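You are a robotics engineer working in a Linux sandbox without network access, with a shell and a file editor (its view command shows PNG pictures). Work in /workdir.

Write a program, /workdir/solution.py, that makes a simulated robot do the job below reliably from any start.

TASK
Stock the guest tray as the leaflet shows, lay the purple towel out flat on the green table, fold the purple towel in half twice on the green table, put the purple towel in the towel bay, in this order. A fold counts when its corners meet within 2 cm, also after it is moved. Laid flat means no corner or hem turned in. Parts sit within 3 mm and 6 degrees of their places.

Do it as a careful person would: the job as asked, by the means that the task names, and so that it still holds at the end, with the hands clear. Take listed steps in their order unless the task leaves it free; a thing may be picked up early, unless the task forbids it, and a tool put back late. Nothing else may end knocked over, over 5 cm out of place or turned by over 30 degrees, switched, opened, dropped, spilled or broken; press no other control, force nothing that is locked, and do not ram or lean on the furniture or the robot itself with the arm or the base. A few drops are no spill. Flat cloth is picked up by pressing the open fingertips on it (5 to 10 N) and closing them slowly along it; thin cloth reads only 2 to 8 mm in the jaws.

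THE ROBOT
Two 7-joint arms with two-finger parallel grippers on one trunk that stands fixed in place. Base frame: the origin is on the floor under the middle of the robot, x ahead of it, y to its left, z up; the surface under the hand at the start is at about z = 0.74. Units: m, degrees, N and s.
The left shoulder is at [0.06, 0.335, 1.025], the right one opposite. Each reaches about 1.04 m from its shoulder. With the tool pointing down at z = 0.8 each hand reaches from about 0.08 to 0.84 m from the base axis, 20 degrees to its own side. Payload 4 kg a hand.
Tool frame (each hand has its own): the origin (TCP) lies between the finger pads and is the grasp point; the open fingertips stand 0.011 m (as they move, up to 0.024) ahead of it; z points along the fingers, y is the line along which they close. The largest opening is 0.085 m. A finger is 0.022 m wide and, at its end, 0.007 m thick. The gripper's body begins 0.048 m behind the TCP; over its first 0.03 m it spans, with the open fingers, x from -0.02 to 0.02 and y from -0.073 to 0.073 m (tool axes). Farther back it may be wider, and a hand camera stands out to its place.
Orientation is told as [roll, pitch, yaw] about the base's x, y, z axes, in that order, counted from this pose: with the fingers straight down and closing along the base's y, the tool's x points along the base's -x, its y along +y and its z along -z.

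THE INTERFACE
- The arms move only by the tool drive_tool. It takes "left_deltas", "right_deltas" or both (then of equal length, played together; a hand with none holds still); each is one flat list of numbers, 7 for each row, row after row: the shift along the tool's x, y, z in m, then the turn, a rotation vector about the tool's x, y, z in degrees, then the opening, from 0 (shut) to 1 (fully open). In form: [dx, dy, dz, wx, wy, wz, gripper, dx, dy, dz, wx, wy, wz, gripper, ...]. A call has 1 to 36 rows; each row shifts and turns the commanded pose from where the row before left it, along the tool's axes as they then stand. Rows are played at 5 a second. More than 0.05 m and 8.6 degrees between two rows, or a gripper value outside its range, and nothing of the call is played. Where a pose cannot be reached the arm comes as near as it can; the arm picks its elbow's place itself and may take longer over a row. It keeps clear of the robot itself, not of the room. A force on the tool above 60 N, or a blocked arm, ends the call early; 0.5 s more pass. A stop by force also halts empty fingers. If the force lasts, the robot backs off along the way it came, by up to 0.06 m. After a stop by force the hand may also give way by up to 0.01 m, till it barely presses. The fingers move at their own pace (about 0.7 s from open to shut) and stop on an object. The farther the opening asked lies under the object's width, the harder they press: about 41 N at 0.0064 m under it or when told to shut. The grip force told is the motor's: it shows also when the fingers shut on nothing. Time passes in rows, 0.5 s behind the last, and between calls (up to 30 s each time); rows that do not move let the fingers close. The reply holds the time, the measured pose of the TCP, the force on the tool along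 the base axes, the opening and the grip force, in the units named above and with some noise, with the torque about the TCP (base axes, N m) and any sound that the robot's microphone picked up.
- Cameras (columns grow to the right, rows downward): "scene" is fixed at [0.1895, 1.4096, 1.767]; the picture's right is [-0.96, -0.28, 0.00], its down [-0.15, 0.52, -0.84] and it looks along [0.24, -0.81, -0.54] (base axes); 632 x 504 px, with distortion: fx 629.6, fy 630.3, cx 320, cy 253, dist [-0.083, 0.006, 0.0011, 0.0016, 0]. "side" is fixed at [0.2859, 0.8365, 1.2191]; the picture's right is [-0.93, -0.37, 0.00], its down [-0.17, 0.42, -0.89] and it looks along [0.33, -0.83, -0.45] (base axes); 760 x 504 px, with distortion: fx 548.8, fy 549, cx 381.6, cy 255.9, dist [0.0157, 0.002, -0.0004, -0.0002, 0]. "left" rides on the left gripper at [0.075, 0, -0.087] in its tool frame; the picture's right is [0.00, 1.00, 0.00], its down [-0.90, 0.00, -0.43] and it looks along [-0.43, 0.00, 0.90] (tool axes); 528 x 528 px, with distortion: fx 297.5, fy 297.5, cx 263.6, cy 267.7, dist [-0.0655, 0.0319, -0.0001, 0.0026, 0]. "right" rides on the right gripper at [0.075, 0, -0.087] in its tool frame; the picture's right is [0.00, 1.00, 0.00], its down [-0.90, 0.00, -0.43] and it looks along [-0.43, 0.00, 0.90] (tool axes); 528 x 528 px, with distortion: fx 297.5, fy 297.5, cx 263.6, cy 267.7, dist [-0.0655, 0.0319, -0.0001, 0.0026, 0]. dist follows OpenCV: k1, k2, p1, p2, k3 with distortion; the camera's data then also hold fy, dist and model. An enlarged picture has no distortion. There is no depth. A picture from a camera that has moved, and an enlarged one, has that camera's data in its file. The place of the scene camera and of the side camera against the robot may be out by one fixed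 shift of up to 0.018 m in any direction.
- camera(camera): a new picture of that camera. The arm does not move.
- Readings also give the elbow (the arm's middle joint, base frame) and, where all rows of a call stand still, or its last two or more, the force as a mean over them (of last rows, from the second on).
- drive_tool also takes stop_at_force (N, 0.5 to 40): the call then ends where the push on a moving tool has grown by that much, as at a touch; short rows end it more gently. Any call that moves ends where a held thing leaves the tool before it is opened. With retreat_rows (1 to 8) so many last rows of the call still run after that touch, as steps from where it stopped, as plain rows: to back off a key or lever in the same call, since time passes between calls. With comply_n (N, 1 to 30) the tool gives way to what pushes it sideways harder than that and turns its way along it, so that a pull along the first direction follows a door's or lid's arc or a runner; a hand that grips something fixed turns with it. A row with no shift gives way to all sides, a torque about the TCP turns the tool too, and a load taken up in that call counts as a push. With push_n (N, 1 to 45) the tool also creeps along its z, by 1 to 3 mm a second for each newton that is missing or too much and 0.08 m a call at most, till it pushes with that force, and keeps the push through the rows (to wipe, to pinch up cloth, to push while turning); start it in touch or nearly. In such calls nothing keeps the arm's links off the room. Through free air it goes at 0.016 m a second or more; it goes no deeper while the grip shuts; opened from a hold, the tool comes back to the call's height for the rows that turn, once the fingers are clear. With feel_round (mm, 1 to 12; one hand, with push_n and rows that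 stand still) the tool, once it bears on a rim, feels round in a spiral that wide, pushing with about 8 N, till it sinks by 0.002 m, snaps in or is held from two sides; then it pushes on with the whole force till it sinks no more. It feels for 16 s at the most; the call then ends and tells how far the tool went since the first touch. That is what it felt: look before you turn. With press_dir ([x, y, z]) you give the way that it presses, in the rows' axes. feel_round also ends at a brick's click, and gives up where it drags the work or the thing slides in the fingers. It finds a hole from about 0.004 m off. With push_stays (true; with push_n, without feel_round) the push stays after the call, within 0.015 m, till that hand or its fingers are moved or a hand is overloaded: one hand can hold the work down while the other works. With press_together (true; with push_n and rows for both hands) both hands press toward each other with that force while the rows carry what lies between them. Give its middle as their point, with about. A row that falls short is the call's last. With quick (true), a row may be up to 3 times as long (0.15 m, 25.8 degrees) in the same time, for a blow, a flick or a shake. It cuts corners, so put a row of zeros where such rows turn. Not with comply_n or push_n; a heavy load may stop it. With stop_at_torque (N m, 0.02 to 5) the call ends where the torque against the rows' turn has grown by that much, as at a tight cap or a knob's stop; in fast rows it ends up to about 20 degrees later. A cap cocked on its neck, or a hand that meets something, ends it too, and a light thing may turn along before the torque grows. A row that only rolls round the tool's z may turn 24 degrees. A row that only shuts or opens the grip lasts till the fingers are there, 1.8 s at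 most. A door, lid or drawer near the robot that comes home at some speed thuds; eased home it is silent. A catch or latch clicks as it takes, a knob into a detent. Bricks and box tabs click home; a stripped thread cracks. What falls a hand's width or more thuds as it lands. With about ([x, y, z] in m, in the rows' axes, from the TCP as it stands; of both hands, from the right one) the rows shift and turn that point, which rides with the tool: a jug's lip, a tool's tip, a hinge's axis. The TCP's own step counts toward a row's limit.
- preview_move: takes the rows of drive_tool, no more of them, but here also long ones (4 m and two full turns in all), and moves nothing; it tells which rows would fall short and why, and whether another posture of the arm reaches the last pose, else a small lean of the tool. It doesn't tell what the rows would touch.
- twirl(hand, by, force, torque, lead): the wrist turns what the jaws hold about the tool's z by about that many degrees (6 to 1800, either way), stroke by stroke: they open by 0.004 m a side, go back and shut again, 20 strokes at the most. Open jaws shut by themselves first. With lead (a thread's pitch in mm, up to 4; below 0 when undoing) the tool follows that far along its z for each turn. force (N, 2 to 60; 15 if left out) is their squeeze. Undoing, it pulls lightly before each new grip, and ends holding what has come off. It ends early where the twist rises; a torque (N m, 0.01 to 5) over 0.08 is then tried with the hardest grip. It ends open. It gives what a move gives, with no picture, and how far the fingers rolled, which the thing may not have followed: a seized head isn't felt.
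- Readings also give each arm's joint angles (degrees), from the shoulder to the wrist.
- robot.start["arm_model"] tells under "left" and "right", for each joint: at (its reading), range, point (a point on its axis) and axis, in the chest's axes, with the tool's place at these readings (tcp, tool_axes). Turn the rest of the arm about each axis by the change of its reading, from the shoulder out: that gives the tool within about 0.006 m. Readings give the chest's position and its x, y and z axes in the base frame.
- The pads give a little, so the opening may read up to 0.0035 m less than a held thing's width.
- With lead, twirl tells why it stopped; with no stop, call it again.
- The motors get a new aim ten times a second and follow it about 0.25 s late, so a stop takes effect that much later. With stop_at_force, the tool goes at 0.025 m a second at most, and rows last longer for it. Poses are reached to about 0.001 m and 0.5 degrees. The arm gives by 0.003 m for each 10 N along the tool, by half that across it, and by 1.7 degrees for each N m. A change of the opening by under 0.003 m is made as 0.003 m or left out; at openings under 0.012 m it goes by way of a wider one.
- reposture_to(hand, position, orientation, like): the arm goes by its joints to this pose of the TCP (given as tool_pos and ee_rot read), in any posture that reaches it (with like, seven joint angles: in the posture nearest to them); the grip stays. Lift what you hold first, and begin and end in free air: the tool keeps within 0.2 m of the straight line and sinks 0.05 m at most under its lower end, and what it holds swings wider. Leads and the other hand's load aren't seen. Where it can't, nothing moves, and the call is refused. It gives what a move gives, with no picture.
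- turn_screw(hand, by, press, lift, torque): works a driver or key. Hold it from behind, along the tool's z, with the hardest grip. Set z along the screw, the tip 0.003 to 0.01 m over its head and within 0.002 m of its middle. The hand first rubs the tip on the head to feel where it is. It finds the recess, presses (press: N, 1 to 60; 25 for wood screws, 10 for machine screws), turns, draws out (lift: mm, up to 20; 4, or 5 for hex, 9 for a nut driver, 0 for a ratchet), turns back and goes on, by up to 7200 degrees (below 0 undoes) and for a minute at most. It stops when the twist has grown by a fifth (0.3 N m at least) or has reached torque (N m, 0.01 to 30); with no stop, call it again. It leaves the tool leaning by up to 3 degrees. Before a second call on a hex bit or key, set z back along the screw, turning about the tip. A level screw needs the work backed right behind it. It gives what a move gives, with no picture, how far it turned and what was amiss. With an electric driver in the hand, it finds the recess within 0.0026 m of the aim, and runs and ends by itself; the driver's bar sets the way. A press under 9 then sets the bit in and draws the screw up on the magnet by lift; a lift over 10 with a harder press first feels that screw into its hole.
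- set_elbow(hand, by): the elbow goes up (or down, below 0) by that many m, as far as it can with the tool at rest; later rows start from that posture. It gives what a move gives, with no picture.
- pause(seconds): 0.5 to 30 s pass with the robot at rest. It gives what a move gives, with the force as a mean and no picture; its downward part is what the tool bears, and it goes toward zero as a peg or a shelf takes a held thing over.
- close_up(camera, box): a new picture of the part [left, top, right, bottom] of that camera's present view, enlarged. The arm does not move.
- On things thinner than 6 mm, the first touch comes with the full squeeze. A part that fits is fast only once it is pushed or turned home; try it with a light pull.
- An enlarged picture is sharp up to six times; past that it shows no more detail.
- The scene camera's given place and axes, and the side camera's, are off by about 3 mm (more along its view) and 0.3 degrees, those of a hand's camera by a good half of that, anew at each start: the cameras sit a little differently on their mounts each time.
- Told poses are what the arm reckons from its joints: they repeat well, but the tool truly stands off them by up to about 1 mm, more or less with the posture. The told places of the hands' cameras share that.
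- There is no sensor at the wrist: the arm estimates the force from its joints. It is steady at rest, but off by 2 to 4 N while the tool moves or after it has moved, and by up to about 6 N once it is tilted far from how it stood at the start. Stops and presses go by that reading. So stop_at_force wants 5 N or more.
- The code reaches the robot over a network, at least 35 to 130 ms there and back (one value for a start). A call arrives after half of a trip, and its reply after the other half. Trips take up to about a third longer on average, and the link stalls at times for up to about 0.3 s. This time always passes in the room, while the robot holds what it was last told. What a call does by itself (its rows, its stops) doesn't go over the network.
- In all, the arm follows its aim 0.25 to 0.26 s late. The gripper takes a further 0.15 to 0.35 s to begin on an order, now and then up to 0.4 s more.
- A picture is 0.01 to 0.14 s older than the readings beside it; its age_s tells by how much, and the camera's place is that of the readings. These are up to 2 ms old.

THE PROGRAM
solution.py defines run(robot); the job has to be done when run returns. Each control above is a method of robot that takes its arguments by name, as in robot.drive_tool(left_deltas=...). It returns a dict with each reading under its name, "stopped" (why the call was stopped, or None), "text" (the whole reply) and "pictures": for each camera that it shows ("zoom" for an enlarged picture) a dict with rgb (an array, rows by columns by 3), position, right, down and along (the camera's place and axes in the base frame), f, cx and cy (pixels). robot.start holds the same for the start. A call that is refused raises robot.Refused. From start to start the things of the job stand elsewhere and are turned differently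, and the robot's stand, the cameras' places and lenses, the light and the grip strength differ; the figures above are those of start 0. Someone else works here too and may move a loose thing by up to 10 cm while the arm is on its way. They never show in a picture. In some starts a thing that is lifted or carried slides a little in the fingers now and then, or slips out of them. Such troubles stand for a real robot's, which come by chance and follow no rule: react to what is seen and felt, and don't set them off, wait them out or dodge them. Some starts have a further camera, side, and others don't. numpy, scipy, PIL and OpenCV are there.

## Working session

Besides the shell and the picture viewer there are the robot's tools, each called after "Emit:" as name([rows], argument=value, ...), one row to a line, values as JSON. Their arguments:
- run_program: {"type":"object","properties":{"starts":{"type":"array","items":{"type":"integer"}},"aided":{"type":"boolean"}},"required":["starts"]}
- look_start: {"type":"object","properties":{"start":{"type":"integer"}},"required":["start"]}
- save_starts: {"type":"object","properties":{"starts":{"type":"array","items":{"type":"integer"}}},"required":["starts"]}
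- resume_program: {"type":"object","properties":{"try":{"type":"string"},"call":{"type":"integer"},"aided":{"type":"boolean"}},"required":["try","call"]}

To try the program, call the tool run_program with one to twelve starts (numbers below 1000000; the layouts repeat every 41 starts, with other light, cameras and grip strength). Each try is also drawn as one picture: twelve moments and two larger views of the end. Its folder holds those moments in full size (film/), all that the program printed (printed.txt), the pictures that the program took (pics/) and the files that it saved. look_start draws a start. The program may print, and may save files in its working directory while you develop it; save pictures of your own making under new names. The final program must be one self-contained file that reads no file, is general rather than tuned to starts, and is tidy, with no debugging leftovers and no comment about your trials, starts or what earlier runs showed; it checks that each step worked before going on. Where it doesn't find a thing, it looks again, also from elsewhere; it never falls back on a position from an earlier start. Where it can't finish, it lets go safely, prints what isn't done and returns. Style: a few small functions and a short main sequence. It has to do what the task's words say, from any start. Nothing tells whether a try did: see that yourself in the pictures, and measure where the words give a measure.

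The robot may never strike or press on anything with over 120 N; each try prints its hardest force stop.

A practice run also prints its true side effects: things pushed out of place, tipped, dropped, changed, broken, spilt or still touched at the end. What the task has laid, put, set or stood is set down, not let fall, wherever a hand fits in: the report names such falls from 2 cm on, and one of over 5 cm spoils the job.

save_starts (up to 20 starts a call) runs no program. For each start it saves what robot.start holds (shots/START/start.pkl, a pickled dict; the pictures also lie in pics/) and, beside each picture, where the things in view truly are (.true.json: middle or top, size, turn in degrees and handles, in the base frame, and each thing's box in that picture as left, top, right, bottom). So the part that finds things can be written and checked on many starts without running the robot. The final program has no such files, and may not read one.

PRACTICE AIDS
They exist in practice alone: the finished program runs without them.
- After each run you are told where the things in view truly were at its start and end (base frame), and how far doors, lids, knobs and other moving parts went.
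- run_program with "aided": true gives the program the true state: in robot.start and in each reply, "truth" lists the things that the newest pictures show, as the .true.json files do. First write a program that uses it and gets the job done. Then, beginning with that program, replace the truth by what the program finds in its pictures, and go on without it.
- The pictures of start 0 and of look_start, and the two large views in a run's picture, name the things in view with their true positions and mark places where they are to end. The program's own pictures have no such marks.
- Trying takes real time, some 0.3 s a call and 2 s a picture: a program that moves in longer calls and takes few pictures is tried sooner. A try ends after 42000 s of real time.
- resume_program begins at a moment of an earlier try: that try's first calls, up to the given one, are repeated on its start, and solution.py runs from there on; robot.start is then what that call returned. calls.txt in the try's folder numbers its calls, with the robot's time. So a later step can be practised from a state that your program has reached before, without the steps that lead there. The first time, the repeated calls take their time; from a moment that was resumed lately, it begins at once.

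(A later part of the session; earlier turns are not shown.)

```bash
cd /workdir && cat src/a_geometry.py src/b_motion.py src/c_shapes.py
```

```text
"""Stock the guest tray, then flatten, fold and stow the towel.

The left hand fetches each part to a free spot of the table, and the right hand seats it in the
tray. Everything is located by fitting shape models to the pictures of the hand cameras.
Units are metres, degrees and newtons; poses are 4 x 4 matrices in the base frame.
"""
import copy
import itertools
from contextlib import suppress
from dataclasses import dataclass, replace
from functools import cached_property, lru_cache

import cv2
import numpy as np
from scipy import ndimage
from scipy.spatial.transform import Rotation

X, Y, Z = np.eye(3)
TABLE = 0.74
JAWS = 0.085
DOWN = np.diag([-1.0, 1.0, -1.0])


class Trouble(Exception):
    """A step did not work out; the scene has to be looked at again."""


# ---------------------------------------------------------------- geometry

def unit(v):
    return v / np.maximum(np.linalg.norm(v, axis=-1, keepdims=True), 1e-12)


def flat(v):
    return np.asarray(v, float) * (1, 1, 0)


def distance(a, b):
    return float(np.linalg.norm(np.asarray(a) - b))


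def heading(v):
    return np.degrees(np.arctan2(v[1], v[0]))


def nearest_turn(angle, to):
    """The same direction as this angle, within half a turn of another."""
    return to + (angle - to + 180) % 360 - 180


def angle_between(a, b):
    return np.degrees(np.arccos(np.clip(unit(a) @ unit(b), -1, 1)))


def turn(axis, degrees=1.0):
    return Rotation.from_rotvec(np.asarray(axis, float) * degrees, degrees=True).as_matrix()


def rotvec(rotation):
    return Rotation.from_matrix(rotation).as_rotvec(degrees=True)


def pose(position=(0, 0, 0), rotation=np.eye(3)):
    result = np.eye(4)
    result[:3, :3], result[:3, 3] = rotation, position
    return result


def place(frame, points):
    return np.asarray(points) @ frame[:3, :3].T + frame[:3, 3]


def moved(frame, shift):
    return pose(shift) @ frame


def inverse(frame):
    return np.linalg.inv(frame)


def swing(start, end):
    """The shortest rotation, as a vector in degrees, that takes one direction to another."""
    return unit(np.cross(start, end)) * angle_between(start, end)


def tool_pose(position, yaw, lean=(0, 0, 0)):
    return pose(position, turn(lean) @ turn(Z, yaw) @ DOWN)


def yaw_and_lean(tool):
    lean = swing(-Z, tool[:3, 2])
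    return heading(turn(lean).T @ tool[:3, :3] @ -X), lean


# ---------------------------------------------------------------- moving the arms

UPPER_ARM, FOREARM, WRIST_TO_TOOL = 0.421, 0.314, 0.3095


def tip_ahead(width):
    """How far the fingertips stand ahead of the tool point at this opening."""
    return 0.024 - 0.013 * (width / JAWS) ** 2


class Hand:
    """One arm: the pose that it was last sent to, and the rows that wait to be played."""

    def __init__(self, arms, name, side):
        self.arms, self.name, self.side = arms, name, side
        self.shoulder = np.array([0.06, 0.335 * side, 1.025])
        self.opening = min(self.reading('width'), JAWS)
        self.load = self.held = None  # the part in the jaws, and its pose in the tool's frame
        self.resume()

    def reading(self, what):
        return self.arms.latest[f'{self.name}_{what}']

    def measured(self):
        rotation = Rotation.from_euler('xyz', self.reading('ee_rot'), degrees=True).as_matrix()
        return pose(self.reading('tool_pos'), rotation @ DOWN)

    def resume(self):
        """Carry on from where the arm really is."""
        self.rows, self.aim = [], self.measured()
        self.yaw = self.unwound(self.aim, self.reading('joint angles')[6])

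    def wrist_and_elbow(self, tool):
        """Where they are from the shoulder at this pose, with the elbow up."""
        arm = tool[:3, 3] - WRIST_TO_TOOL * tool[:3, 2] - self.shoulder
        along = min((arm @ arm + UPPER_ARM ** 2 - FOREARM ** 2) / (2 * np.linalg.norm(arm)), UPPER_ARM)
        return arm, unit(arm) * along + unit(Z - unit(arm) * unit(arm)[2]) * np.sqrt(UPPER_ARM ** 2 - along ** 2)

    def posture(self, tool):
        """Bearing, span, wrist bend, forearm roll and wrist winding at this pose, with the elbow up."""
        arm, elbow = self.wrist_and_elbow(tool)
        hinge = np.cross(tool[:3, 2], arm - elbow) @ tool[:3, :3]
        winding = nearest_turn(self.side * (90 - heading(hinge)), 15)
        roll = angle_between(tool[:3, :3] @ hinge, np.cross(arm, Z))
        return heading(arm), np.linalg.norm(arm), angle_between(arm - elbow, tool[:3, 2]), roll, winding

    def unwound(self, tool, winding=15):
        """The yaw of a pose, counted so that the wrist is wound about this much there."""
        bearing, *_, exact = self.posture(tool)
        return nearest_turn(yaw_and_lean(tool)[0], bearing + 180 - self.side * nearest_turn(exact, winding))

    def reaches(self, tool):
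        _, span, bend, roll, winding = self.posture(tool)
        return 0.275 < span < 0.72 and 18 < bend < 110 and roll < 85 and -158 < winding < 188

    def path(self, start, yaw, goal, stride, rows=1):
        """Evenly spaced poses from start (at this unwound yaw) to goal, and the yaw at the end."""
        end = self.unwound(goal)
        if abs(nearest_turn(end, yaw) - yaw) < 5:
            end = nearest_turn(end, yaw)
        lean, last_lean = yaw_and_lean(start)[1], yaw_and_lean(goal)[1]
        turning = np.hypot(end - yaw, distance(lean, last_lean)) * 1.06
        count = int(max(rows, np.ceil(distance(start[:3, 3], goal[:3, 3]) / stride), np.ceil(turning / 8)))
        return [tool_pose(start[:3, 3] + (goal[:3, 3] - start[:3, 3]) * t, yaw + (end - yaw) * t,
                          lean + (last_lean - lean) * t) for t in np.arange(1, count + 1) / count], end

    def step(self, goal, opening=None):
        """Queue one row."""
        change = inverse(self.aim) @ goal
        self.opening = self.opening if opening is None else float(np.clip(opening, 0, JAWS))
        self.rows.append([*change[:3, 3], *rotvec(change[:3, :3]), self.opening / JAWS])
        self.aim = goal

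    def go(self, goal, opening=None, stride=0.045, rows=1):
        """Queue a straight move."""
        poses, self.yaw = self.path(self.aim, self.yaw, goal, stride, rows)
        for each in poses:
            self.step(each, opening)
        return self

    def shift(self, by, opening=None, stride=0.045):
        return self.go(moved(self.aim, by), opening, stride)

    def grip(self, opening):
        self.step(self.aim, opening)
        self.play()

    def reposture(self, tool):
        """Go to a pose by the joints, ending with the elbow up."""
        bearing, _, bend, _, winding = self.posture(tool)
        angles = Rotation.from_matrix(tool[:3, :3] @ DOWN).as_euler('xyz', degrees=True)
        self.arms.call('reposture_to', hand=self.name, position=tool[:3, 3].tolist(), orientation=angles.tolist(),
                       like=[-float(bearing), 20, 0, 80, 0, float(bend), float(winding)])
        self.resume()

    def play(self, **options):
        return self.arms.play(**options)

    def arrive(self):
        """Run the queued rows, and raise the elbow again if it has sunk on the way."""
        self.play()
        sunk = self.shoulder[2] + self.wrist_and_elbow(self.aim)[1][2] - self.reading('elbow')[2]
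        if sunk > 0.035:
            note('elbow', self.name, round(sunk, 3), self.reading('joint angles'))  #dev
            with suppress(Trouble):
                self.arms.call('set_elbow', hand=self.name, by=float(sunk))
            self.resume()
            note('   ->', self.reading('joint angles'))  #dev


class Arms:
    """Plays the queued rows of both hands together and keeps the newest readings."""

    def __init__(self, robot):
        self.robot, self.latest = robot, robot.start
        self.left, self.right = self.hands = Hand(self, 'left', 1), Hand(self, 'right', -1)

    def call(self, control, **arguments):
        try:
            reply = getattr(self.robot, control)(**arguments)
        except self.robot.Refused as refusal:
            for hand in self.hands:
                hand.resume()
            raise Trouble(f'{control} was refused: {refusal}') from refusal
        self.latest = reply if 'left_tool_pos' in reply else self.latest
        return reply

    def play(self, **options):
        """Run the queued rows. With options the tool may feel its way; tells why it stopped."""
        movers = [hand for hand in self.hands if hand.rows]
        stopped = None
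        while not stopped and any(hand.rows for hand in movers):
            count = min(36, max(len(hand.rows) for hand in movers))
            deltas = {}
            for hand in movers:
                rows = (hand.rows + [[0] * 6 + [hand.opening / JAWS]] * count)[:count]
                deltas[f'{hand.name}_deltas'] = [float(value) for row in rows for value in row]
                hand.rows = hand.rows[count:]
            stopped = self.call('drive_tool', **deltas, **options)['stopped']
        for hand in movers:
            error = inverse(hand.aim) @ hand.measured()
            if not options and (np.linalg.norm(error[:3, 3]) > 0.012 or np.linalg.norm(rotvec(error[:3, :3])) > 5):
                stopped = stopped or f'the {hand.name} hand fell short'
            hand.resume()
        if stopped and 'force on the tool changed' not in stopped and 'feel_round' not in options: note('stopped:', stopped, [l for l in self.latest['text'].split('\n') if 'reach' in l])  #dev
        if stopped and not options:
            raise Trouble(stopped)
        return stopped


# ---------------------------------------------------------------- shapes (sizes given in mm)

def loop(length, width, corner, height, at=(0, 0)):
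    """The outline of a level rectangle with rounded corners."""
    points = []
    for quarter, (sx, sy) in enumerate([(1, 1), (-1, 1), (-1, -1), (1, -1)]):
        for angle in np.radians(90 * quarter + np.linspace(0, 90, 2 + int(min(corner, 10)))):
            points.append([at[0] + sx * (length / 2 - corner) + corner * np.cos(angle),
                           at[1] + sy * (width / 2 - corner) + corner * np.sin(angle), height])
    return np.array(points) / 1000


def ring(diameter, height, at=(0, 0)):
    return loop(diameter, diameter, diameter / 2, height, at)


def prism(length, width, corner, bottom, top, at=(0, 0)):
    return np.vstack([loop(length, width, corner, bottom, at), loop(length, width, corner, top, at)])


def lathed(*profile):
    return np.vstack([ring(diameter, height) for diameter, height in profile])


@dataclass(eq=False)
class Shape:
    """Convex solids, rims that are darker inside, and a colour range (hue, saturation, value)."""
    solids: list
    rims: list
    colour: tuple
    symmetry: int  # the turn after which it looks the same; 0 if round
    blocks: list = None  # what the hand must avoid, if not the solids

    @cached_property
    def points(self):
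        return np.vstack(self.solids)

    @cached_property
    def size(self):
        return np.ptp(self.points, axis=0)

    @cached_property
    def middle(self):
        return Z * (self.points[:, 2].min() + self.size[2] / 2)

    def bare(self, above=0):
        """The same shape in any colour, and only as much of it as stands above a height."""
        return replace(self, solids=[np.maximum(solid, (-1, -1, above)) for solid in self.solids], colour=ANY_COLOUR)


ANY_COLOUR = ((0, 360), (0, 1), (0, 9))


def bottle(colour):
    return Shape([lathed((28, 0), (30, 1), (30, 65), (20, 71.5)), lathed((20, 71.5), (20, 86))], [], colour, 0)


CUP = Shape([lathed((55, 0), (56, 1), (56, 74.3), (54.6, 75))], [ring(50, 75)], ((125, 175), (0.18, 0.6), (0.08, 0.62)), 0)
LID = Shape([lathed((46, 0), (48, 6)), lathed((58, 6), (58, 9), (16, 13)), lathed((15, 13), (15, 26), (13, 28))], [],
            ((110, 190), (0.02, 0.32), (0.5, 1.5)), 0)
BOX = Shape([np.vstack([prism(24, 18, 1, 0.7, 159.3), prism(22.6, 16.6, 0.5, 0, 160)]), prism(23.4, 17.4, 0.5, 159.6, 159.7)], [],
            ((37, 85), (0.14, 0.52), (0.23, 1.3)), 180)
DISH = Shape([prism(74, 50, 6, 0, 18)], [loop(68, 44, 3, 18)], ((0, 360), (0, 0.15), (0.55, 1.5)), 180)
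SOAP = Shape([np.vstack([prism(62, 38, 5, 3, 21), prism(56, 32, 2, 0, 24)])], [], ((38, 75), (0.42, 1), (0.45, 1.5)), 180)
BLUE_BOTTLE = bottle(((178, 225), (0.25, 1), (0.25, 1.3)))
PINK_BOTTLE = bottle(((320, 375), (0.14, 0.8), (0.25, 1.3)))
LEAFLET = Shape([np.vstack([loop(420, 193, 0, 0), loop(420, 2, 0, 265, (0, 70))])], [], ((0, 360), (0, 0.16), (0.5, 1.5)), 360,
                [prism(420, 193 - 0.63 * low, 0, low, low + 26.5, (0, 0.315 * low)) for low in np.arange(10) * 26.5])
PADS = Shape([prism(21.8, 37.5, 4.9, 42.6, 49.05)[:, [0, 2, 1]] * (1, side, 1) + (0.0004, 0, -0.008) for side in (1, -1)],
             [], ANY_COLOUR, 360)

TRAY_TOP = 26
CUP_HOLE, DISH_RECESS, BAY = (-62, 135), (-58, 66), (0, -70)
BOX_SLOTS, BOTTLE_HOLES = [(12, 142), (72, 142)], [(14, 66), (76, 66)]
TRAY = Shape([prism(210, 350, 0.5, 0, TRAY_TOP)],
             [ring(57.6, TRAY_TOP, CUP_HOLE), loop(75.6, 51.6, 0, TRAY_TOP, DISH_RECESS), loop(198, 198, 0, TRAY_TOP, BAY)]
             + [loop(25.6, 19.6, 0, TRAY_TOP, at) for at in BOX_SLOTS]
             + [ring(31.5, TRAY_TOP, at) for at in BOTTLE_HOLES], ((15, 44), (0.33, 0.85), (0.15, 1.1)), 360,
             [prism(210, 350, 0, 0, 5)] + [prism(*size, 0, 0, TRAY_TOP, at) for size, at in [
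                 ((210, 146), (0, 102)), ((210, 6), (0, -172)), ((6, 350), (102, 0)), ((6, 350), (-102, 0))]])
BOARD = Shape([prism(200, 300, 0, 0, 7)], [], ((0, 360), (0, 0.3), (0.14, 0.52)), 180)
HOLDER = Shape([prism(36, 30, 0, 0, 20)], [], None, 180)
TOWEL_COLOUR = ((235, 300), (0.12, 1), (0.08, 1.2))
TABLE_COLOUR = ((120, 168), (0.12, 0.32), (0.45, 1.05))


def hand_blocks(width):
    """Boxes (low corner, high corner) in the tool frame that hold the gripper at this opening."""
    inner, tip = width * 500, tip_ahead(width) * 1000
    finger = [((-8, inner, tip - 8), (8, inner + 7, tip)),
              ((-11, inner, tip - 38), (11, inner + 7, tip - 3)),
              ((-8, inner, tip - 38), (8, inner + 13, tip - 8)),
              ((-18, max(inner - 1, 0), tip - 60), (18, inner + 31, tip - 38)),
              ((-20, 0, -100), (20, 64 + inner / 4.5, -48))]
    mirrored = [((a[0], -b[1], a[2]), (b[0], -a[1], b[2])) for a, b in finger]
    behind = [((-55, -38, -125), (38, 38, -80)), ((38, -24, -122), (102, 24, -82)),
              ((-47, -47, -300), (47, 47, -125)), ((47, -45, -170), (82, 45, -138))]
    return np.array(finger + mirrored + behind) / 1000
```

```bash
cd /workdir && cat src/d_vision.py src/e_scene.py
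```

```text
# ---------------------------------------------------------------- pictures

CAMERA_MOUNT = np.array([0.075, 0, -0.087])
FAINT_EDGE = 0.005
SURE, LIKELY = 0.6, 0.42  # match scores
CELL = 0.004
GRID = np.array([[(x, y, TABLE) for y in np.arange(-0.92, 0.8, CELL)] for x in np.arange(0.16, 1.08, CELL)])


class View:
    """An undistorted picture from a hand camera, with a mask of where the gripper is not."""

    def __init__(self, picture, tool, width, mount, balance=1):
        lens = np.array([[picture['f'], 0, picture['cx']], [0, picture.get('fy', picture['f']), picture['cy']], [0, 0, 1]])
        self.rgb = cv2.undistort(np.float32(picture['rgb'][..., :3] / 255 * balance), lens, np.array(picture.get('dist', [0.0] * 5)))
        self.position = place(tool, mount)
        self.matrix = lens @ np.array([picture['right'], picture['down'], picture['along']])
        self.free = np.ones(self.rgb.shape[:2], np.uint8)
        for block in hand_blocks(width)[:10]:
            corners = np.array(list(itertools.product(*block.T)))
            self.fill(self.free, place(tool, corners), 0)
        self.free = cv2.erode(self.free, np.ones((5, 5), np.uint8), borderValue=0)

    def depth(self, points):
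        return (points - self.position) @ self.matrix[2]

    def project(self, points):
        scaled = (points - self.position) @ self.matrix.T
        return scaled[..., :2] / np.maximum(scaled[..., 2:], 0.004)

    def pixels_per_metre(self, point):
        return np.linalg.norm(np.cross(self.matrix[0], self.matrix[2])) / max(self.depth(point), 0.05)

    def on_level(self, pixels, height):
        """Where the rays through these pixels meet a level plane."""
        rays = np.insert(np.asarray(pixels, float), 2, 1, axis=-1) @ np.linalg.inv(self.matrix).T
        return self.position + rays * (height - self.position[2]) / np.minimum(rays[..., 2:], -1e-3)

    def fill(self, image, points, value):
        cv2.fillConvexPoly(image, cv2.convexHull(np.int32(np.round(self.project(points)))), value)

    def sees(self, points):
        return sample(self.free, self.project(points), cv2.INTER_NEAREST) > 0

    def without(self, things):
        """The same view with the outlines of these things masked out."""
        view = copy.copy(self)
        view.free = self.free.copy()
        for thing in things:
            for solid in thing.shape.solids:
                grown = solid + 0.002 * unit(solid - solid.mean(0))
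                self.fill(view.free, place(thing.frame, grown), 0)
        view.edges = self.edges * view.free
        return view

    def table_colour(self):
        pixels = np.argwhere(self.free[::6, ::6])[:, ::-1] * 6
        x, y, _ = self.on_level(pixels, TABLE).T
        colours = self.rgb[pixels[:, 1], pixels[:, 0]][(x > 0.3) & (x < 0.85) & (abs(y) < 0.65)]
        greenness = np.log(colours[:, 1] / (np.maximum(colours[:, 0], colours[:, 2]) + 0.02) + 0.02)
        return np.median(colours[greenness > np.percentile(greenness, 65)], axis=0)

    def coloured(self, colour):
        """The mask of the pixels within a colour range."""
        (low, high), saturation, value = colour
        hue, s, v = np.moveaxis(self.hsv, -1, 0)
        return np.float32(((hue - low) % 360 <= high - low) & (s >= saturation[0]) & (s <= saturation[1])
                          & (v >= value[0]) & (v <= value[1])) * self.free

    @cached_property
    def hsv(self):
        return cv2.cvtColor(cv2.GaussianBlur(self.rgb, (0, 0), 1.0), cv2.COLOR_RGB2HSV)

    @cached_property
    def tones(self):
        """Brightness and two colour differences; the colours weigh more, as shadows lack them."""
        mix = np.float32([[0.33, 0.34, 0.33], [1.5, -1.5, 0], [0.75, 0.75, -1.5]])
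        return cv2.GaussianBlur(np.sqrt(self.rgb + 0.02) @ mix.T, (0, 0), 0.7)

    @cached_property
    def edges(self):
        """How much each pixel looks like an edge, for eight directions of its normal."""
        across, down = (cv2.Sobel(self.tones, cv2.CV_32F, *order, scale=1 / 8) for order in ((1, 0), (0, 1)))
        total = (across ** 2 + down ** 2).sum(-1)
        maps = []
        for angle in np.float32(np.arange(8) * np.pi / 8):
            power = ((across * np.cos(angle) + down * np.sin(angle)) ** 2).sum(-1)
            maps.append(cv2.GaussianBlur((power / (total + FAINT_EDGE ** 2)) ** 2, (0, 0), 0.8) * self.free)
        return np.array(maps)


def sample(image, pixels, method=cv2.INTER_LINEAR):
    grid = np.float32(pixels).reshape(-1, pixels.shape[-2] if pixels.ndim > 2 else 1, 2)
    return cv2.remap(image, grid, None, method).reshape(pixels.shape[:-1] + image.shape[2:])


def along_loop(view, corners):
    """Evenly spaced points on a closed line, and its outward normals in the picture."""
    corners = np.vstack([corners, corners[:1]])
    pixels = view.project(corners)
    sides = np.diff(pixels, axis=0)
    run = np.concatenate([[0], np.cumsum(np.linalg.norm(sides, axis=1) + 1e-6)])
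    count = int(np.clip(run[-1] / 3, 8, 150))
    stations = (np.arange(count) + 0.5) * run[-1] / count
    side = np.searchsorted(run, stations) - 1
    part = ((stations - run[side]) / np.diff(run)[side])[:, None]
    depth = np.maximum(view.depth(corners), 0.004)[:, None]
    part = part * depth[side] / (part * depth[side] + (1 - part) * depth[side + 1])
    sense = np.sign(cv2.contourArea(np.float32(pixels), True))
    return corners[side] + part * (corners[side + 1] - corners[side]), unit(sides[side, ::-1] * (sense, -sense))


def outline(shape, frame, view):
    """The edges of a shape in a view: points, picture normals and whether each lies on a rim."""
    found, covers = [], []
    for solid in sorted((place(frame, solid) for solid in shape.solids), key=lambda s: distance(s.mean(0), view.position)):
        pixels = np.float32(view.project(solid))
        hull = cv2.convexHull(pixels, returnPoints=False)[:, 0]
        points, normals = along_loop(view, solid[hull])
        shown = np.array([all(cv2.pointPolygonTest(cover, tuple(pixel), True) < -1 for cover in covers)
                          for pixel in view.project(points)])
        found.append((points[shown], normals[shown], np.zeros(shown.sum(), bool)))
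        covers.append(pixels[hull])
    if unit(view.position - place(frame, 2 * shape.middle)) @ frame[:3, 2] > 0.15:
        for rim in shape.rims:
            points, normals = along_loop(view, place(frame, rim))
            found.append((points, normals, np.ones(len(points), bool)))
    return [np.concatenate(column) for column in zip(*found)]


def nearest_edges(view, pixels, normals, on_rim, reach):
    """How far along each normal the picture's edge lies, in pixels, and how clear it is (0 to 1)."""
    steps = np.arange(-reach - 1, reach + 1.1, 0.5)
    lines = pixels[:, None] + normals[:, None] * steps[:, None]
    sideways = normals[:, None, ::-1] * (1, -1)
    profile = sum(sample(view.tones, lines + sideways * side) for side in (-1, 0, 1)) / 3
    slope = profile[:, 2:] - profile[:, :-2]
    strength = np.where(on_rim[:, None], np.maximum(slope[..., 0], 0), np.linalg.norm(slope, axis=-1))
    before, here, after, steps = strength[:, :-2], strength[:, 1:-1], strength[:, 2:], steps[2:-2]
    clarity = here / (here + 3 * FAINT_EDGE) * (here >= before) * (here > after)
    best = np.arange(len(pixels)), np.argmax(clarity * np.exp(-0.5 * (steps / reach) ** 2), axis=1)
    bend = np.minimum(before + after - 2 * here, -1e-9)[best]
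    return steps[best[1]] + np.clip(0.25 * (before - after)[best] / bend, -0.25, 0.25), clarity[best] ** 2


def refine(shape, frame, views, slack, axes=np.eye(3)):
    """Fit a shape's edges to the pictures. Slack: how far it may shift (mm) and turn on each axis."""
    scaled = np.kron(np.eye(2), axes) / np.concatenate([np.array(slack[:3]) / 1000, np.radians(slack[3:])])
    stiffness, change = scaled @ scaled.T, np.zeros(6)
    for reach in (4, 3, 3, 2, 2, 1.5, 1.5):
        middle = place(frame, shape.middle)
        system, pull = stiffness, -stiffness @ change
        for view in views:
            points, normals, on_rim = outline(shape, frame, view)
            pixels = view.project(points)
            offsets, weights = nearest_edges(view, pixels, normals, on_rim, reach)
            weights *= view.sees(points) / (1 + (2.5 * offsets / reach) ** 2) ** 2
            gain = (normals @ view.matrix[:2] - (normals * pixels).sum(1)[:, None] * view.matrix[2]) / view.depth(points)[:, None]
            gain = np.hstack([gain, np.cross(points - middle, gain)])
            system, pull = system + gain.T @ (gain * weights[:, None]), pull + gain.T @ (offsets * weights)
        step = np.linalg.solve(system, pull)
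        change += step
        frame = pose(middle + step[:3], turn(np.degrees(step[3:]))) @ pose(-middle) @ frame
    return frame


def likeness(shape, frame, layers, shifts):
    """How well the pictures show the shape's edges and colour (0 to 1), for each shift of it."""
    edge = tint = weight = np.full(len(shifts), 1e-9)
    middle = place(frame, shape.middle)
    for view, edges, colour in layers:
        if view.depth(middle) < 0.03:
            continue
        points, normals, on_rim = outline(shape, frame, view)
        enough = min(0.6, 100 / len(points))
        stride = 1 + len(points) // 110 if len(shifts) > 1 else 1
        points, normals, on_rim = points[::stride], normals[::stride], on_rim[::stride]
        pixels = np.clip(np.round(view.project(points + shifts[:, None])), 0, np.array(colour.shape[::-1]) - 1)
        columns, rows = np.moveaxis(np.int32(pixels), -1, 0)
        directions = np.int32(np.round(np.arctan2(normals[:, 1], normals[:, 0]) / np.pi * 8)) % 8
        seen = view.free[rows, columns].mean(1)
        trust = seen ** 2 / view.depth(middle)
        edge = edge + trust * edges[directions, rows, columns].mean(1) / np.maximum(seen, enough)
        inner = view.project((points + 0.35 * (middle - points))[::2] + shifts[:, None])
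        filled = sample(colour, inner).mean(1) / np.maximum(sample(view.free, inner).mean(1), 0.05)
        tint, weight = tint + trust * np.minimum(filled / 0.6, 1), weight + trust
    return edge * (0.2 + 0.8 * tint / weight) / (weight + 0.03)


def sweep(shape, guesses, views, radius, pitch, shun=()):
    """Slide each guess over a level grid; (score, pose) for the best place of each, best first."""
    steps = np.arange(-round(radius / pitch), round(radius / pitch) + 1) * pitch
    shifts = np.array([(x, y, 0) for x in steps for y in steps])
    layers = []
    for view in views:
        blur = np.ones((1 + 2 * int(0.6 * pitch * view.pixels_per_metre(guesses[0][:3, 3])),) * 2, np.uint8)
        layers.append((view, np.array([cv2.dilate(edges, blur) for edges in view.edges]), view.coloured(shape.colour)))
    found = []
    for guess in guesses:
        scores = likeness(shape, guess, layers, shifts)
        for other in shun:
            scores[np.linalg.norm(place(guess, shape.middle) + shifts - other, axis=1) < 0.022] = 0
        found.append((scores.max(), moved(guess, shifts[scores.argmax()])))
    return sorted(found, key=lambda entry: -entry[0])


def rocked(shape, frame, turns):
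    """The pose turned about the shape's middle by each of these rotation vectors."""
    middle = place(frame, shape.middle)
    return [pose(middle, turn(by)) @ pose(-middle) @ frame for by in turns]


def match(shape, guesses, views, radius, slack, shun=(), axes=np.eye(3)):
    """The score and pose of the best fit within a radius of one of the guesses."""
    coarse = min(shape.size.max() / 30, radius / 3)
    fine = min(coarse / 2.3, 2.5 / max(view.pixels_per_metre(guesses[0][:3, 3]) for view in views))
    rough = [frame for _, frame in sweep(shape, guesses, views, radius, coarse, shun)[:4]]
    if min(slack[3:5]) > 5:
        rough += rocked(shape, rough[0], [turn(Z, yaw) @ X * tilt for tilt in (8, 16) for yaw in range(0, 360, 45)])
    close = [frame for _, frame in sweep(shape, rough, views, 1.9 * coarse, fine, shun)[:4]]
    fitted = [refine(shape, frame, views, slack, axes) for frame in close]
    return sweep(shape, fitted, views, 0, 1e-4, shun)[0]


def overhead(views, images, points):
    """The mean of some picture-sized images at these points, over the views that show them."""
    total = sum(sample(image, view.project(points)) for view, image in zip(views, images))
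    return total / np.maximum(sum(view.sees(points) * 1.0 for view in views), 1)


def candidates(shape, views, height, zone):
    """Points at this height where the shape's colour and edges come together, likeliest first."""
    points, cells = flat(GRID) + Z * height, shape.size.max() / CELL
    evidence = [view.coloured(shape.colour) * cv2.blur(view.edges.max(0), (5, 5)) for view in views]
    density = ndimage.gaussian_filter(overhead(views, evidence, points) * zone, cells / 3.5)
    peaks = (density == ndimage.maximum_filter(density, int(0.6 * cells))) & (density > 0.08 * density.max())
    return points[peaks][np.argsort(-density[peaks])]


def resting(shape, rotation, point, floor):
    """The pose in which the shape, so turned, lies on a floor with its middle over a point."""
    frame = pose(flat(point), rotation) @ pose(-shape.middle)
    return moved(frame, Z * (floor - place(frame, shape.points)[:, 2].min()))


def best_of(matches):
    """The first match that is beyond doubt, or else the best one."""
    best = 0, None
    for score, frame in matches:
        best = (score, frame) if score > best[0] else best
        if score > SURE:
            break
    return best


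def search(shape, views, zone, tip, floor, slack, tries, shun=()):
    """Matches for a shape that rests on a floor within a zone, tipped by a given rotation."""
    size = shape.size.max()
    upright = abs(tip[2, 2]) > 0.99
    yaws = np.arange(0, (shape.symmetry or 1) if upright else 360, 7.5 if size > 0.2 or not upright else 15)
    height = place(resting(shape, tip, Z, floor), shape.middle)[2]
    for point in candidates(shape, views, height, zone)[:tries]:
        near = [view for view in views if view.sees(point + flat(shape.points)).any()]
        guesses = [resting(shape, turn(Z, yaw) @ tip, point, floor) for yaw in yaws]
        yield match(shape, guesses, near, 0.45 * size, slack, shun) if near else (0, None)


def camera_mount(shots):
    """Where a hand camera really sits on its hand, from how it shows the open fingertips."""
    picture, tool, _ = shots[-1]
    brightest = np.max([shot[0]['rgb'] for shot in shots], axis=0)
    view = View({**picture, 'rgb': np.clip(brightest, 85, 150)}, tool, JAWS, CAMERA_MOUNT)
    view.free[:] = 1
    guesses = [moved(tool, Z * height) for height in np.arange(-0.005, 0.0051, 0.001)]
    fitted = refine(PADS, sweep(PADS, guesses, [view], 0.006, 0.0004)[0][1], [view], (3, 3, 3, 0.05, 0.05, 0.05))
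    return CAMERA_MOUNT - place(inverse(tool), fitted[:3, 3])


# ---------------------------------------------------------------- the scene

@dataclass(eq=False)
class Thing:
    name: str
    shape: Shape
    frame: np.ndarray = None  # where it was last seen
    lost: bool = True

    @property
    def middle(self):
        return place(self.frame, self.shape.middle)

    def covers(self, points):
        """Whether points lie within its footprint."""
        return self.frame is not None and (abs(place(inverse(self.frame), points)) < self.shape.size / 2)[..., :2].all(-1)


@dataclass(eq=False)
class Part(Thing):
    seat: tuple = None  # where it belongs, in the tray's frame (mm)
    rim: float = TRAY_TOP  # the height at which it enters its seat (mm)
    pinch: float = 0  # how high above its foot the fingertips end (mm)
    width: float = None  # what the jaws close on, if it is round (mm)
    seated: bool = False

    @property
    def depth(self):
        """How far it goes into its seat."""
        return (self.rim - self.seat[2]) / 1000


def parts_in_order():
    """The leaflet's steps."""
    return [Part('cup', CUP, seat=(*CUP_HOLE, 14), pinch=52, width=56),
            Part('lid', LID, seat=(*CUP_HOLE, 83), rim=89, pinch=15.5, width=15),
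            *[Part('toothbrush box', BOX, seat=(*slot, 5), pinch=126) for slot in BOX_SLOTS],
            Part('soap dish', DISH, seat=(*DISH_RECESS, 21), pinch=9),
            Part('soap', SOAP, seat=(*DISH_RECESS, 24), rim=39, pinch=16),
            Part('shampoo', BLUE_BOTTLE, seat=(*BOTTLE_HOLES[0], 5), pinch=50, width=30),
            Part('body wash', PINK_BOTTLE, seat=(*BOTTLE_HOLES[1], 5), pinch=50, width=30)]


LOOKOUTS = [((0.41, 0.14), (0.41, -0.2)), ((0.61, 0.28), (0.63, -0.36)), ((0.45, 0.38), (0.48, -0.52))]
LEVEL = (20, 20, 1, 0.2, 0.2, 5)
LOOSE = (10, 10, 4, 8, 8, 15)
TIPPED = [turn(Y, 90), turn(X, 90), turn(X, 180)]


class Scene:
    """What the hand cameras have shown of the table and the things on it."""

    def __init__(self, arms):
        self.arms = arms
        self.tray, self.board, self.leaflet = Thing('tray', TRAY), Thing('board', BOARD), Thing('leaflet', LEAFLET)
        self.parts = parts_in_order()
        self.holders = []
        self.mounts, self.balances = {}, {}
        self.table = self.bare = self.towel = None

    def shoot(self, hand):
        picture = self.arms.call('camera', camera=hand.name)['pictures'][hand.name]
        hand.resume()
        return picture, hand.aim, min(hand.reading('width'), JAWS)

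    def look(self, hand):
        return View(*self.shoot(hand), self.mounts[hand], self.balances[hand])

    def lookout(self, hand, spot, height=1.1):
        """A pose from which the hand's camera looks out over the table."""
        point = np.array([*spot, height])
        return tool_pose(point, heading(point - hand.shoulder) + 30 * hand.side)

    def settle_in(self):
        """Take a known posture, calibrate both cameras and find everything."""
        shots = {hand: [] for hand in self.arms.hands}
        for hand, spot in zip(self.arms.hands, LOOKOUTS[0]):
            hand.reposture(self.lookout(hand, spot))
        for spots in LOOKOUTS[:3]:
            for hand, spot in zip(self.arms.hands, spots):
                hand.go(self.lookout(hand, spot), JAWS)
            self.arms.play()
            for hand in self.arms.hands:
                shots[hand].append(self.shoot(hand))
        self.survey_from(shots)

    def survey_from(self, shots):
        for hand, taken in shots.items():
            self.mounts[hand] = camera_mount(taken)
            table = np.median([View(*shot, self.mounts[hand]).table_colour() for shot in taken], axis=0)
            self.balances[hand] = np.array([0.6, 0.75, 0.66]) / table
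        self.survey([View(*shot, self.mounts[hand], self.balances[hand]) for hand in shots for shot in shots[hand]])
        boxes = [part for part in self.parts if part.shape is BOX and not part.lost]
        self.holders = [Thing('holder', HOLDER, box.frame) for box in boxes]

    def survey(self, views):
        self.map_table(views)
        for thing in (self.tray, self.board):
            self.update(thing, views)
        if self.leaflet.lost:
            self.find_leaflet(views)
        for part in self.parts:
            if part.seated:
                part.frame = pose(self.seat(part)[:3, 3], part.frame[:3, :3])
            else:
                self.update(part, views)

    def seat(self, part):
        return self.tray.frame @ pose(np.array(part.seat) / 1000)

    def map_table(self, views):
        """Renew, where these views show it, the maps of the table top, its bare parts and the towel."""
        seen = np.any([view.sees(GRID) for view in views], axis=0)
        green = overhead(views, [view.coloured(TABLE_COLOUR) for view in views], GRID) > 0.3
        purple = overhead(views, [view.coloured(TOWEL_COLOUR) for view in views], GRID + 0.01 * Z) > 0.4
        if self.table is None:
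            self.table = np.zeros(seen.shape, np.uint8)
            cv2.fillConvexPoly(self.table, cv2.convexHull(cv2.findNonZero(np.uint8(largest(green)))), 1)
            self.bare = self.towel = np.zeros_like(seen)
        self.bare = np.where(seen, green, self.bare) & (self.table > 0)
        self.towel = largest(np.where(seen, purple, self.towel) & (self.table > 0))

    def find_leaflet(self, views):
        """Its foot is the longest edge of a large white patch that faces the robot."""
        white = overhead(views, [view.coloured(LEAFLET.colour) for view in views], GRID) > 0.5
        patch = largest(ndimage.binary_closing(white & (self.table > 0) & (GRID[..., 0] > 0.55), iterations=2))
        if patch.sum() * CELL ** 2 > 0.01:
            corners = polygon(patch)
            sides = [(a, b) for a, b in zip(corners, np.roll(corners, -1, axis=0)) if abs(heading(b - a) + 90) < 40]
            for a, b in sorted(sides, key=lambda side: distance(*side))[-1:]:
                guess = pose((a + b) / 2, turn(Z, heading(b - a))) @ pose(Y * LEAFLET.size[1] / 2)
                self.leaflet.frame, self.leaflet.lost = match(LEAFLET, [guess], views, 0.04, LEVEL)[1], False

    def others(self, part):
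        """The middles of the parts that this one must not be taken for."""
        return [other.middle for other in self.parts
                if other is not part and not other.lost and {other.shape.size[0], part.shape.size[0]} != STACKED]

    def sightings(self, thing, views):
        """Matches for a thing: first where it was, then anywhere on the table in any attitude."""
        shape = thing.shape
        if not isinstance(thing, Part):
            if thing.frame is not None:
                yield match(shape, [thing.frame], views, 0.01, LEVEL)
            yield from search(shape, views, self.table, np.eye(3), TABLE, LEVEL, 3)
            return
        shun, zone = self.others(thing), ndimage.binary_dilation(self.table, iterations=6)
        if thing.frame is not None:
            yield match(shape, [thing.frame], views, 0.012, LOOSE, shun)
        yield from search(shape, views, zone, np.eye(3), TABLE + 0.005, LOOSE, 14 if shape is LID else 6, shun)
        for tip in TIPPED:
            yield from ((0.9 * score, frame) for score, frame in search(shape, views, zone, tip, TABLE + 0.005, LOOSE, 3, shun))

    def update(self, thing, views):
        """Find a thing in these views. One that is out of their sight stays as it was known."""
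        if thing.frame is not None and not thing.lost:
            points = place(thing.frame, thing.shape.points)
            if max(view.sees(points).mean() for view in views) < 0.7:
                return
        score, frame = best_of(self.sightings(thing, views))
        note('update', thing.name, round(score, 2), frame is not None and show(frame))  #dev
        thing.lost = score < LIKELY
        thing.frame = thing.frame if thing.lost else frame
        return score


def largest(mask):
    labels, count = ndimage.label(ndimage.binary_opening(mask))
    return labels == 1 + np.argmax(np.bincount(labels.ravel(), minlength=2)[1:])


def polygon(mask, tolerance=0.008):
    """The corners of the convex outline of a patch of the table's grid, counterclockwise."""
    hull = cv2.convexHull(np.float32(GRID[mask][:, :2]))
    return np.insert(np.float64(cv2.approxPolyDP(hull, tolerance, True)[:, 0]), 2, TABLE, axis=1)


STACKED = {DISH.size[0], SOAP.size[0]}
```

```bash
cd /workdir && cat src/f_planning.py; cat dev/fl.py; cat dev/tl.sh; cat dev/var.py; cat dev/ts.py
```

```text
# ---------------------------------------------------------------- planning

BACK_OFF = 0.065
LEANS = (0, 15, -15, 30, -30, 45, -45, 60, -60)


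@lru_cache(maxsize=None)
def hand_points(millimetres):
    """Points all over the gripper's surface at this opening."""
    points = []
    for low, high in hand_blocks(millimetres / 1000):
        spacing = 0.007 if high[2] > -0.02 else 0.014
        grid = np.array(list(itertools.product(*(np.linspace(a, b, 2 + int((b - a) / spacing)) for a, b in zip(low, high)))))
        points.append(grid[(np.isclose(grid, low) | np.isclose(grid, high)).any(1)])
    return np.vstack(points)


def backed(tool, by=BACK_OFF):
    return tool @ pose(-Z * by)


def at_least(tool, height):
    return moved(tool, Z * max(0, height - tool[2, 3]))


class Obstacles:
    """Everything known to be in a hand's way, as boxes and upright cylinders."""

    def __init__(self, scene, but=None, towel=False):
        self.blocks = [(pose((0, 0, -0.5)), np.array([0.17, 0.6, 0.4]), 0)]  # the robot's own stand
        for thing in [scene.tray, scene.board, scene.leaflet, *scene.holders, *scene.parts]:
            if thing.frame is not None and thing is not but:
                for block in thing.shape.blocks or thing.shape.solids:
                    half = np.ptp(block, axis=0) / 2
                    self.add(thing.frame @ pose(block.min(0) + half), half, 0 if thing.shape.symmetry else half[0])
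        if towel and scene.towel.any():
            middle, size, yaw = cv2.minAreaRect(np.float32(GRID[scene.towel][:, :2]))
            self.add(pose((*middle, TABLE), turn(Z, yaw)), np.array([size[0] / 2, size[1] / 2, 0.04]), 0.02)

    def add(self, frame, half, corner):
        self.blocks.append((inverse(frame), half, corner))

    def gaps(self, points):
        """How near the points come to the table and to each block."""
        middle = (points.min(0) + points.max(0)) / 2
        radius = distance(points.max(0), middle)
        gaps = [points[:, 2].min() - TABLE]
        for into, half, corner in self.blocks:
            if np.linalg.norm(np.maximum(abs(place(into, middle)) - half, 0)) < radius + 0.03:
                x, y, z = (abs(place(into, points)) - half + (corner, corner, 0)).T
                side = np.hypot(np.maximum(x, 0), np.maximum(y, 0)) - corner
                gaps.append(np.hypot(np.maximum(side, 0), np.maximum(z, 0)).min())
        return np.array(gaps)


def cell_of(point):
    return tuple(np.clip(np.round((point - GRID[0, 0])[:2] / CELL).astype(int), 0, np.array(GRID.shape[:2]) - 1))


def travel(scene, hand, goal, opening=None):
    """Queue a move to a pose, no higher than it takes to pass over everything."""
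    obstacles = Obstacles(scene, but=hand.load, towel=True)
    points = hand_points(round(1000 * max(hand.opening, opening or 0)))
    if hand.load:
        points = np.vstack([points, place(hand.held, hand.load.shape.points[::3])])
    for height in np.arange(min(hand.aim[2, 3], goal[2, 3]), 1.16, 0.015):
        up, over = at_least(hand.aim, height), at_least(goal, height)
        way = [up] + hand.path(up, hand.yaw, over, 0.025)[0]
        if all(0.255 < hand.posture(tool)[1] and obstacles.gaps(place(tool, points)).min() > 0.018 for tool in way):
            break
    for corner in (up, over, goal):
        if not np.allclose(corner, hand.aim, atol=1e-5):
            hand.go(within_reach(hand, corner), opening).step(hand.aim)
    return hand


def within_reach(hand, tool):
    """The pose, drawn in toward the shoulder if the arm is too short for it."""
    while hand.posture(tool)[1] > 0.73:
        tool = moved(tool, 0.003 * unit(flat(hand.shoulder - backed(tool, WRIST_TO_TOOL)[:3, 3])))
    return tool


@dataclass
class Plan:
    """A way to move a part: the tool's pose in the part's frame, and the part's pose at the end."""
    cost: float
    hand: Hand
    grip: np.ndarray
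    width: float
    goal: np.ndarray


def grips(part, lean):
    """(tool pose in the part's frame, width) for each direction in which the jaws can close on it."""
    for angle in range(0, 360, 90 if part.shape.symmetry else 15):
        width = part.width / 1000 if part.width else part.shape.size[1 - angle // 90 % 2]
        tips = Z * (part.pinch + 8 * abs(np.sin(np.radians(lean)))) / 1000
        yield backed(pose(tips, turn(Z, angle) @ turn(Y, lean) @ DOWN), tip_ahead(width)), width


class Planner:
    """Chooses how to take hold of one part, so that the hand is clear both there and at the goal."""

    def __init__(self, scene, part):
        self.scene, self.part, self.costs = scene, part, {}
        self.obstacles = Obstacles(scene, but=part)

    def cost(self, hand, tool, width, room):
        key = hand, width, room, (np.round(tool, 3) + 0.0).tobytes()
        if key not in self.costs:
            self.costs[key] = np.inf
            if hand.reaches(tool) and hand.reaches(backed(tool)):
                opened = hand_points(round(1000 * min(width + room, JAWS)))
                points = [place(backed(tool, by), opened) for by in (0, 0.03, BACK_OFF)]
                gaps = self.obstacles.gaps(np.vstack(points + [place(tool, hand_points(round(1000 * width)))]))
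                if gaps.min() > 0.0008:
                    _, span, _, _, winding = hand.posture(tool)
                    self.costs[key] = (2 * np.square(np.maximum(1 - gaps / 0.015, 0)).sum()
                                       + max(abs(winding) - 160, 0) / 40 + max(span - 0.69, 0) * 10)
        return self.costs[key]

    def plans(self, hand, start, goals, facing=None):
        """The possible plans, best first. The hand's camera should end on the side of `facing`."""
        found = []
        for lean in LEANS:
            if found and min(plan.cost for plan in found) < abs(lean) / 15 + 1.5:
                break
            for grip, width in grips(self.part, lean):
                pick = start @ grip
                cost = self.cost(hand, pick, width, PICK_ROOM) + abs(lean) / 20
                if np.isfinite(cost) and abs(pick[2, 1]) < 0.4:
                    yaw = hand.unwound(pick)
                    cost += abs(yaw - hand.yaw) / 500 + 2 * abs(pick[2, 1]) + max(angle_between(pick[:3, 2], -Z) - 45, 0) / 20
                    for goal in goals:
                        put = goal @ grip
                        total = cost + self.cost(hand, put, width, PUT_ROOM)
                        if np.isfinite(total):
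                            total += abs(hand.unwound(put) - yaw) / 400
                            total += 0 if facing is None else angle_between(flat(put[:3, 0]), flat(facing - goal[:3, 3])) / 90
                            found.append(Plan(total, hand, grip, width, goal))
        return sorted(found, key=lambda plan: plan.cost)

    def to_seat(self, start):
        """The best plan for the right hand to take the part from this pose to its seat, if any."""
        seat = self.scene.seat(self.part)
        goals = [seat @ pose(rotation=turn(Z, spin)) for spin in range(0, 360, self.part.shape.symmetry or 15)]
        return next(iter(self.plans(self.scene.arms.right, start, goals, self.scene.tray.middle)), None)

    def to_relay(self):
        """The best plan to stand the part where the right hand can take it on from, if any."""
        for spot in relay_spots(self.scene, self.part):
            goals = [pose(spot, turn(Z, yaw)) for yaw in range(0, 360, 15)]
            for hand in self.scene.arms.hands:
                plans = self.plans(hand, self.part.frame, goals)
                distinct = list({id(plan.goal): plan for plan in plans[::-1]}.values())
                distinct = sorted(distinct, key=lambda plan: plan.cost)[:12 if self.part.shape.symmetry else 1]
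                pairs = [(plan, self.to_seat(plan.goal)) for plan in distinct]
                if any(onward for _, onward in pairs):
                    return min(pairs, key=lambda pair: pair[0].cost + (pair[1].cost if pair[1] else np.inf))[0]
        return None

    def to_turn_over(self):
        """A plan that lays an awkward part down on its side, turned so that it can be stood up."""
        for spot in relay_spots(self.scene, self.part):
            goals = [resting(self.part.shape, turn(Z, yaw) @ tip, spot, TABLE) for yaw in range(0, 360, 30) for tip in TIPPED[:2]]
            upright = [pose(spot, turn(Z, yaw)) for yaw in range(0, 360, 30)]
            goals = [goal for goal in goals if any(self.plans(hand, goal, upright) for hand in self.scene.arms.hands)]
            for hand in self.scene.arms.hands:
                for plan in self.plans(hand, self.part.frame, goals):
                    return plan
        return None


PICK_ROOM, PUT_ROOM = 0.016, 0.009


def relay_spots(scene, part):
    """Bare spots of the table that both hands reach, the roomiest first."""
    bare = scene.bare.copy()
    for other in scene.parts:
        if other.frame is not None:
            near = np.linalg.norm(flat(GRID - other.middle), axis=-1) < 0.04
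            bare = bare | near & (scene.table > 0) & ~scene.towel if other is part and part.frame[2, 3] < TABLE + 0.003 else bare & ~near
    room = ndimage.distance_transform_edt(ndimage.binary_closing(bare, iterations=2)) * CELL
    worth = np.minimum(room, 0.07) + 0.2 * np.minimum(ndimage.distance_transform_edt(scene.table) * CELL, 0.12)
    worth -= 0.04 * abs(GRID[..., 1] - (scene.tray.middle[1] + 0.42)) + 0.1 * np.maximum(GRID[..., 0] - 0.5, 0)
    for hand in scene.arms.hands:
        away = np.linalg.norm(flat(GRID - hand.shoulder), axis=-1)
        worth -= np.maximum(away - 0.66, 0) + np.maximum(0.33 - away, 0)
    worth[room < 0.035] = -1
    for _ in range(3):
        spot = GRID[np.unravel_index(worth.argmax(), worth.shape)]
        if worth.max() > -1:
            yield spot
        worth[np.linalg.norm(GRID - spot, axis=-1) < 0.06] = -1
# fold log: absolute motion of corners through the folds
import sys,re,glob,numpy as np
for d in sorted(glob.glob(f'/workdir/runs/{sys.argv[1]}_start*')):
    L=open(d+'/log.txt').read().split('\n'); ev=[]
    for a,b in zip(L,L[1:]):
        m=re.search(r'TOWEL (\w+)',a)
        if m and 'true' in b: ev.append((m.group(1),np.array(eval(re.search(r'true (\[\[.*\]\])',b).group(1))),re.findall(r"'(?:left|right)', ([0-9.]+)",a)))
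    print('#',d.split('/')[-1])
    for i,e in enumerate(ev):
        if e[0]=='turned' and i+1<len(ev):
            c0=ev[i-2][1]; two=len(ev[i-1][2])==2; right=(c0[2]-c0[1])*[1,1,0]; right=right/np.linalg.norm(right); ax=np.array([np.cross(right,[0,0,1]),right,[0,0,1]]).T
            f=lambda q:str(np.int32(np.round(q)).tolist()).replace(' ','')
            if two: print(' f1 w',ev[i-1][2],'B,C onward: pinch',f(((ev[i-1][1]-c0)@ax)[1:3,0]),'turn',f(((e[1]-c0)@ax)[1:3,0]),'rel',f(((ev[i+1][1]-c0)@ax)[1:3,0]),'| A-B0,D-C0 held',f((e[1][[0,3]]-c0[1:3])@ax[:,:2]),'end',f((ev[i+1][1][[0,3]]-c0[1:3])@ax[:,:2]))
            else: print(' f2 w',ev[i-1][2],'pinch AB',f((ev[i-1][1]-c0)[:2]@ax),'held-C0',f((e[1]-c0[2])@ax),'end-C0',f((ev[i+1][1]-c0[2])@ax[:,:2]))
    # pairwise spreads before and after the stow, in the packet's axes
    for name in ('look','stowed'):
        e=[x for x in ev if x[0]==name][-1:]
        if e:
            c=e[0][1]; D=np.linalg.norm(c[:,None,:2]-c[None,:,:2],axis=-1); print(' ',name,'AB CD AD BC AC BD',np.int32(np.round([D[0,1],D[2,3],D[0,3],D[1,2],D[0,2],D[1,3]])).tolist(),'z',(c[:,2]-740).tolist(),end='')
    print(''.join('\n  '+l[:200] for l in L if 'stopped' in l or 'Trouble' in l))
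#!/bin/bash
# compact towel log
for d in "$@"; do echo "## $d"; grep -v "update\|elbow\|   ->" $d/log.txt | sed 's/np.float64//g; s/array//g; s/, \[[-0-9., ]*\])/)/g; s/\[[0-9]* [0-9]* [0-9]*\] *//; s/TOWEL //' | awk '/^true/{printf " | %s", substr($0,6); next}{printf "\n%s",$0}END{print ""}' | sed 's/, /,/g' | cut -c1-260; done
# python3 dev/var.py '{start: {param: value}}' -> src/y_var.py
import sys; sys.path.insert(0,'/workdir/dev')
from common import load
V=eval(sys.argv[1]); open('/workdir/src/y_var.py','w').write('VARIANTS = %r  #dev\n'%{tuple(load(s)['left_tool_pos']):v for s,v in V.items()})
# sheet of towel dev pictures: python3 dev/ts.py cols files...
import sys; sys.path.insert(0,'/workdir/dev')
from common import *
ims=[]
for f in sys.argv[2:]:
    im=cv2.imread(f)[...,::-1]; s=min(1,416/im.shape[1],330/im.shape[0]); im=np.ascontiguousarray(cv2.resize(im,None,fx=s,fy=s,interpolation=cv2.INTER_AREA))
    cv2.putText(im,f.split('start')[1][:-4],(3,14),0,0.5,(255,0,0),2); ims.append(im)
sheet(ims,int(sys.argv[1]),'/workdir/view/a.png')
```

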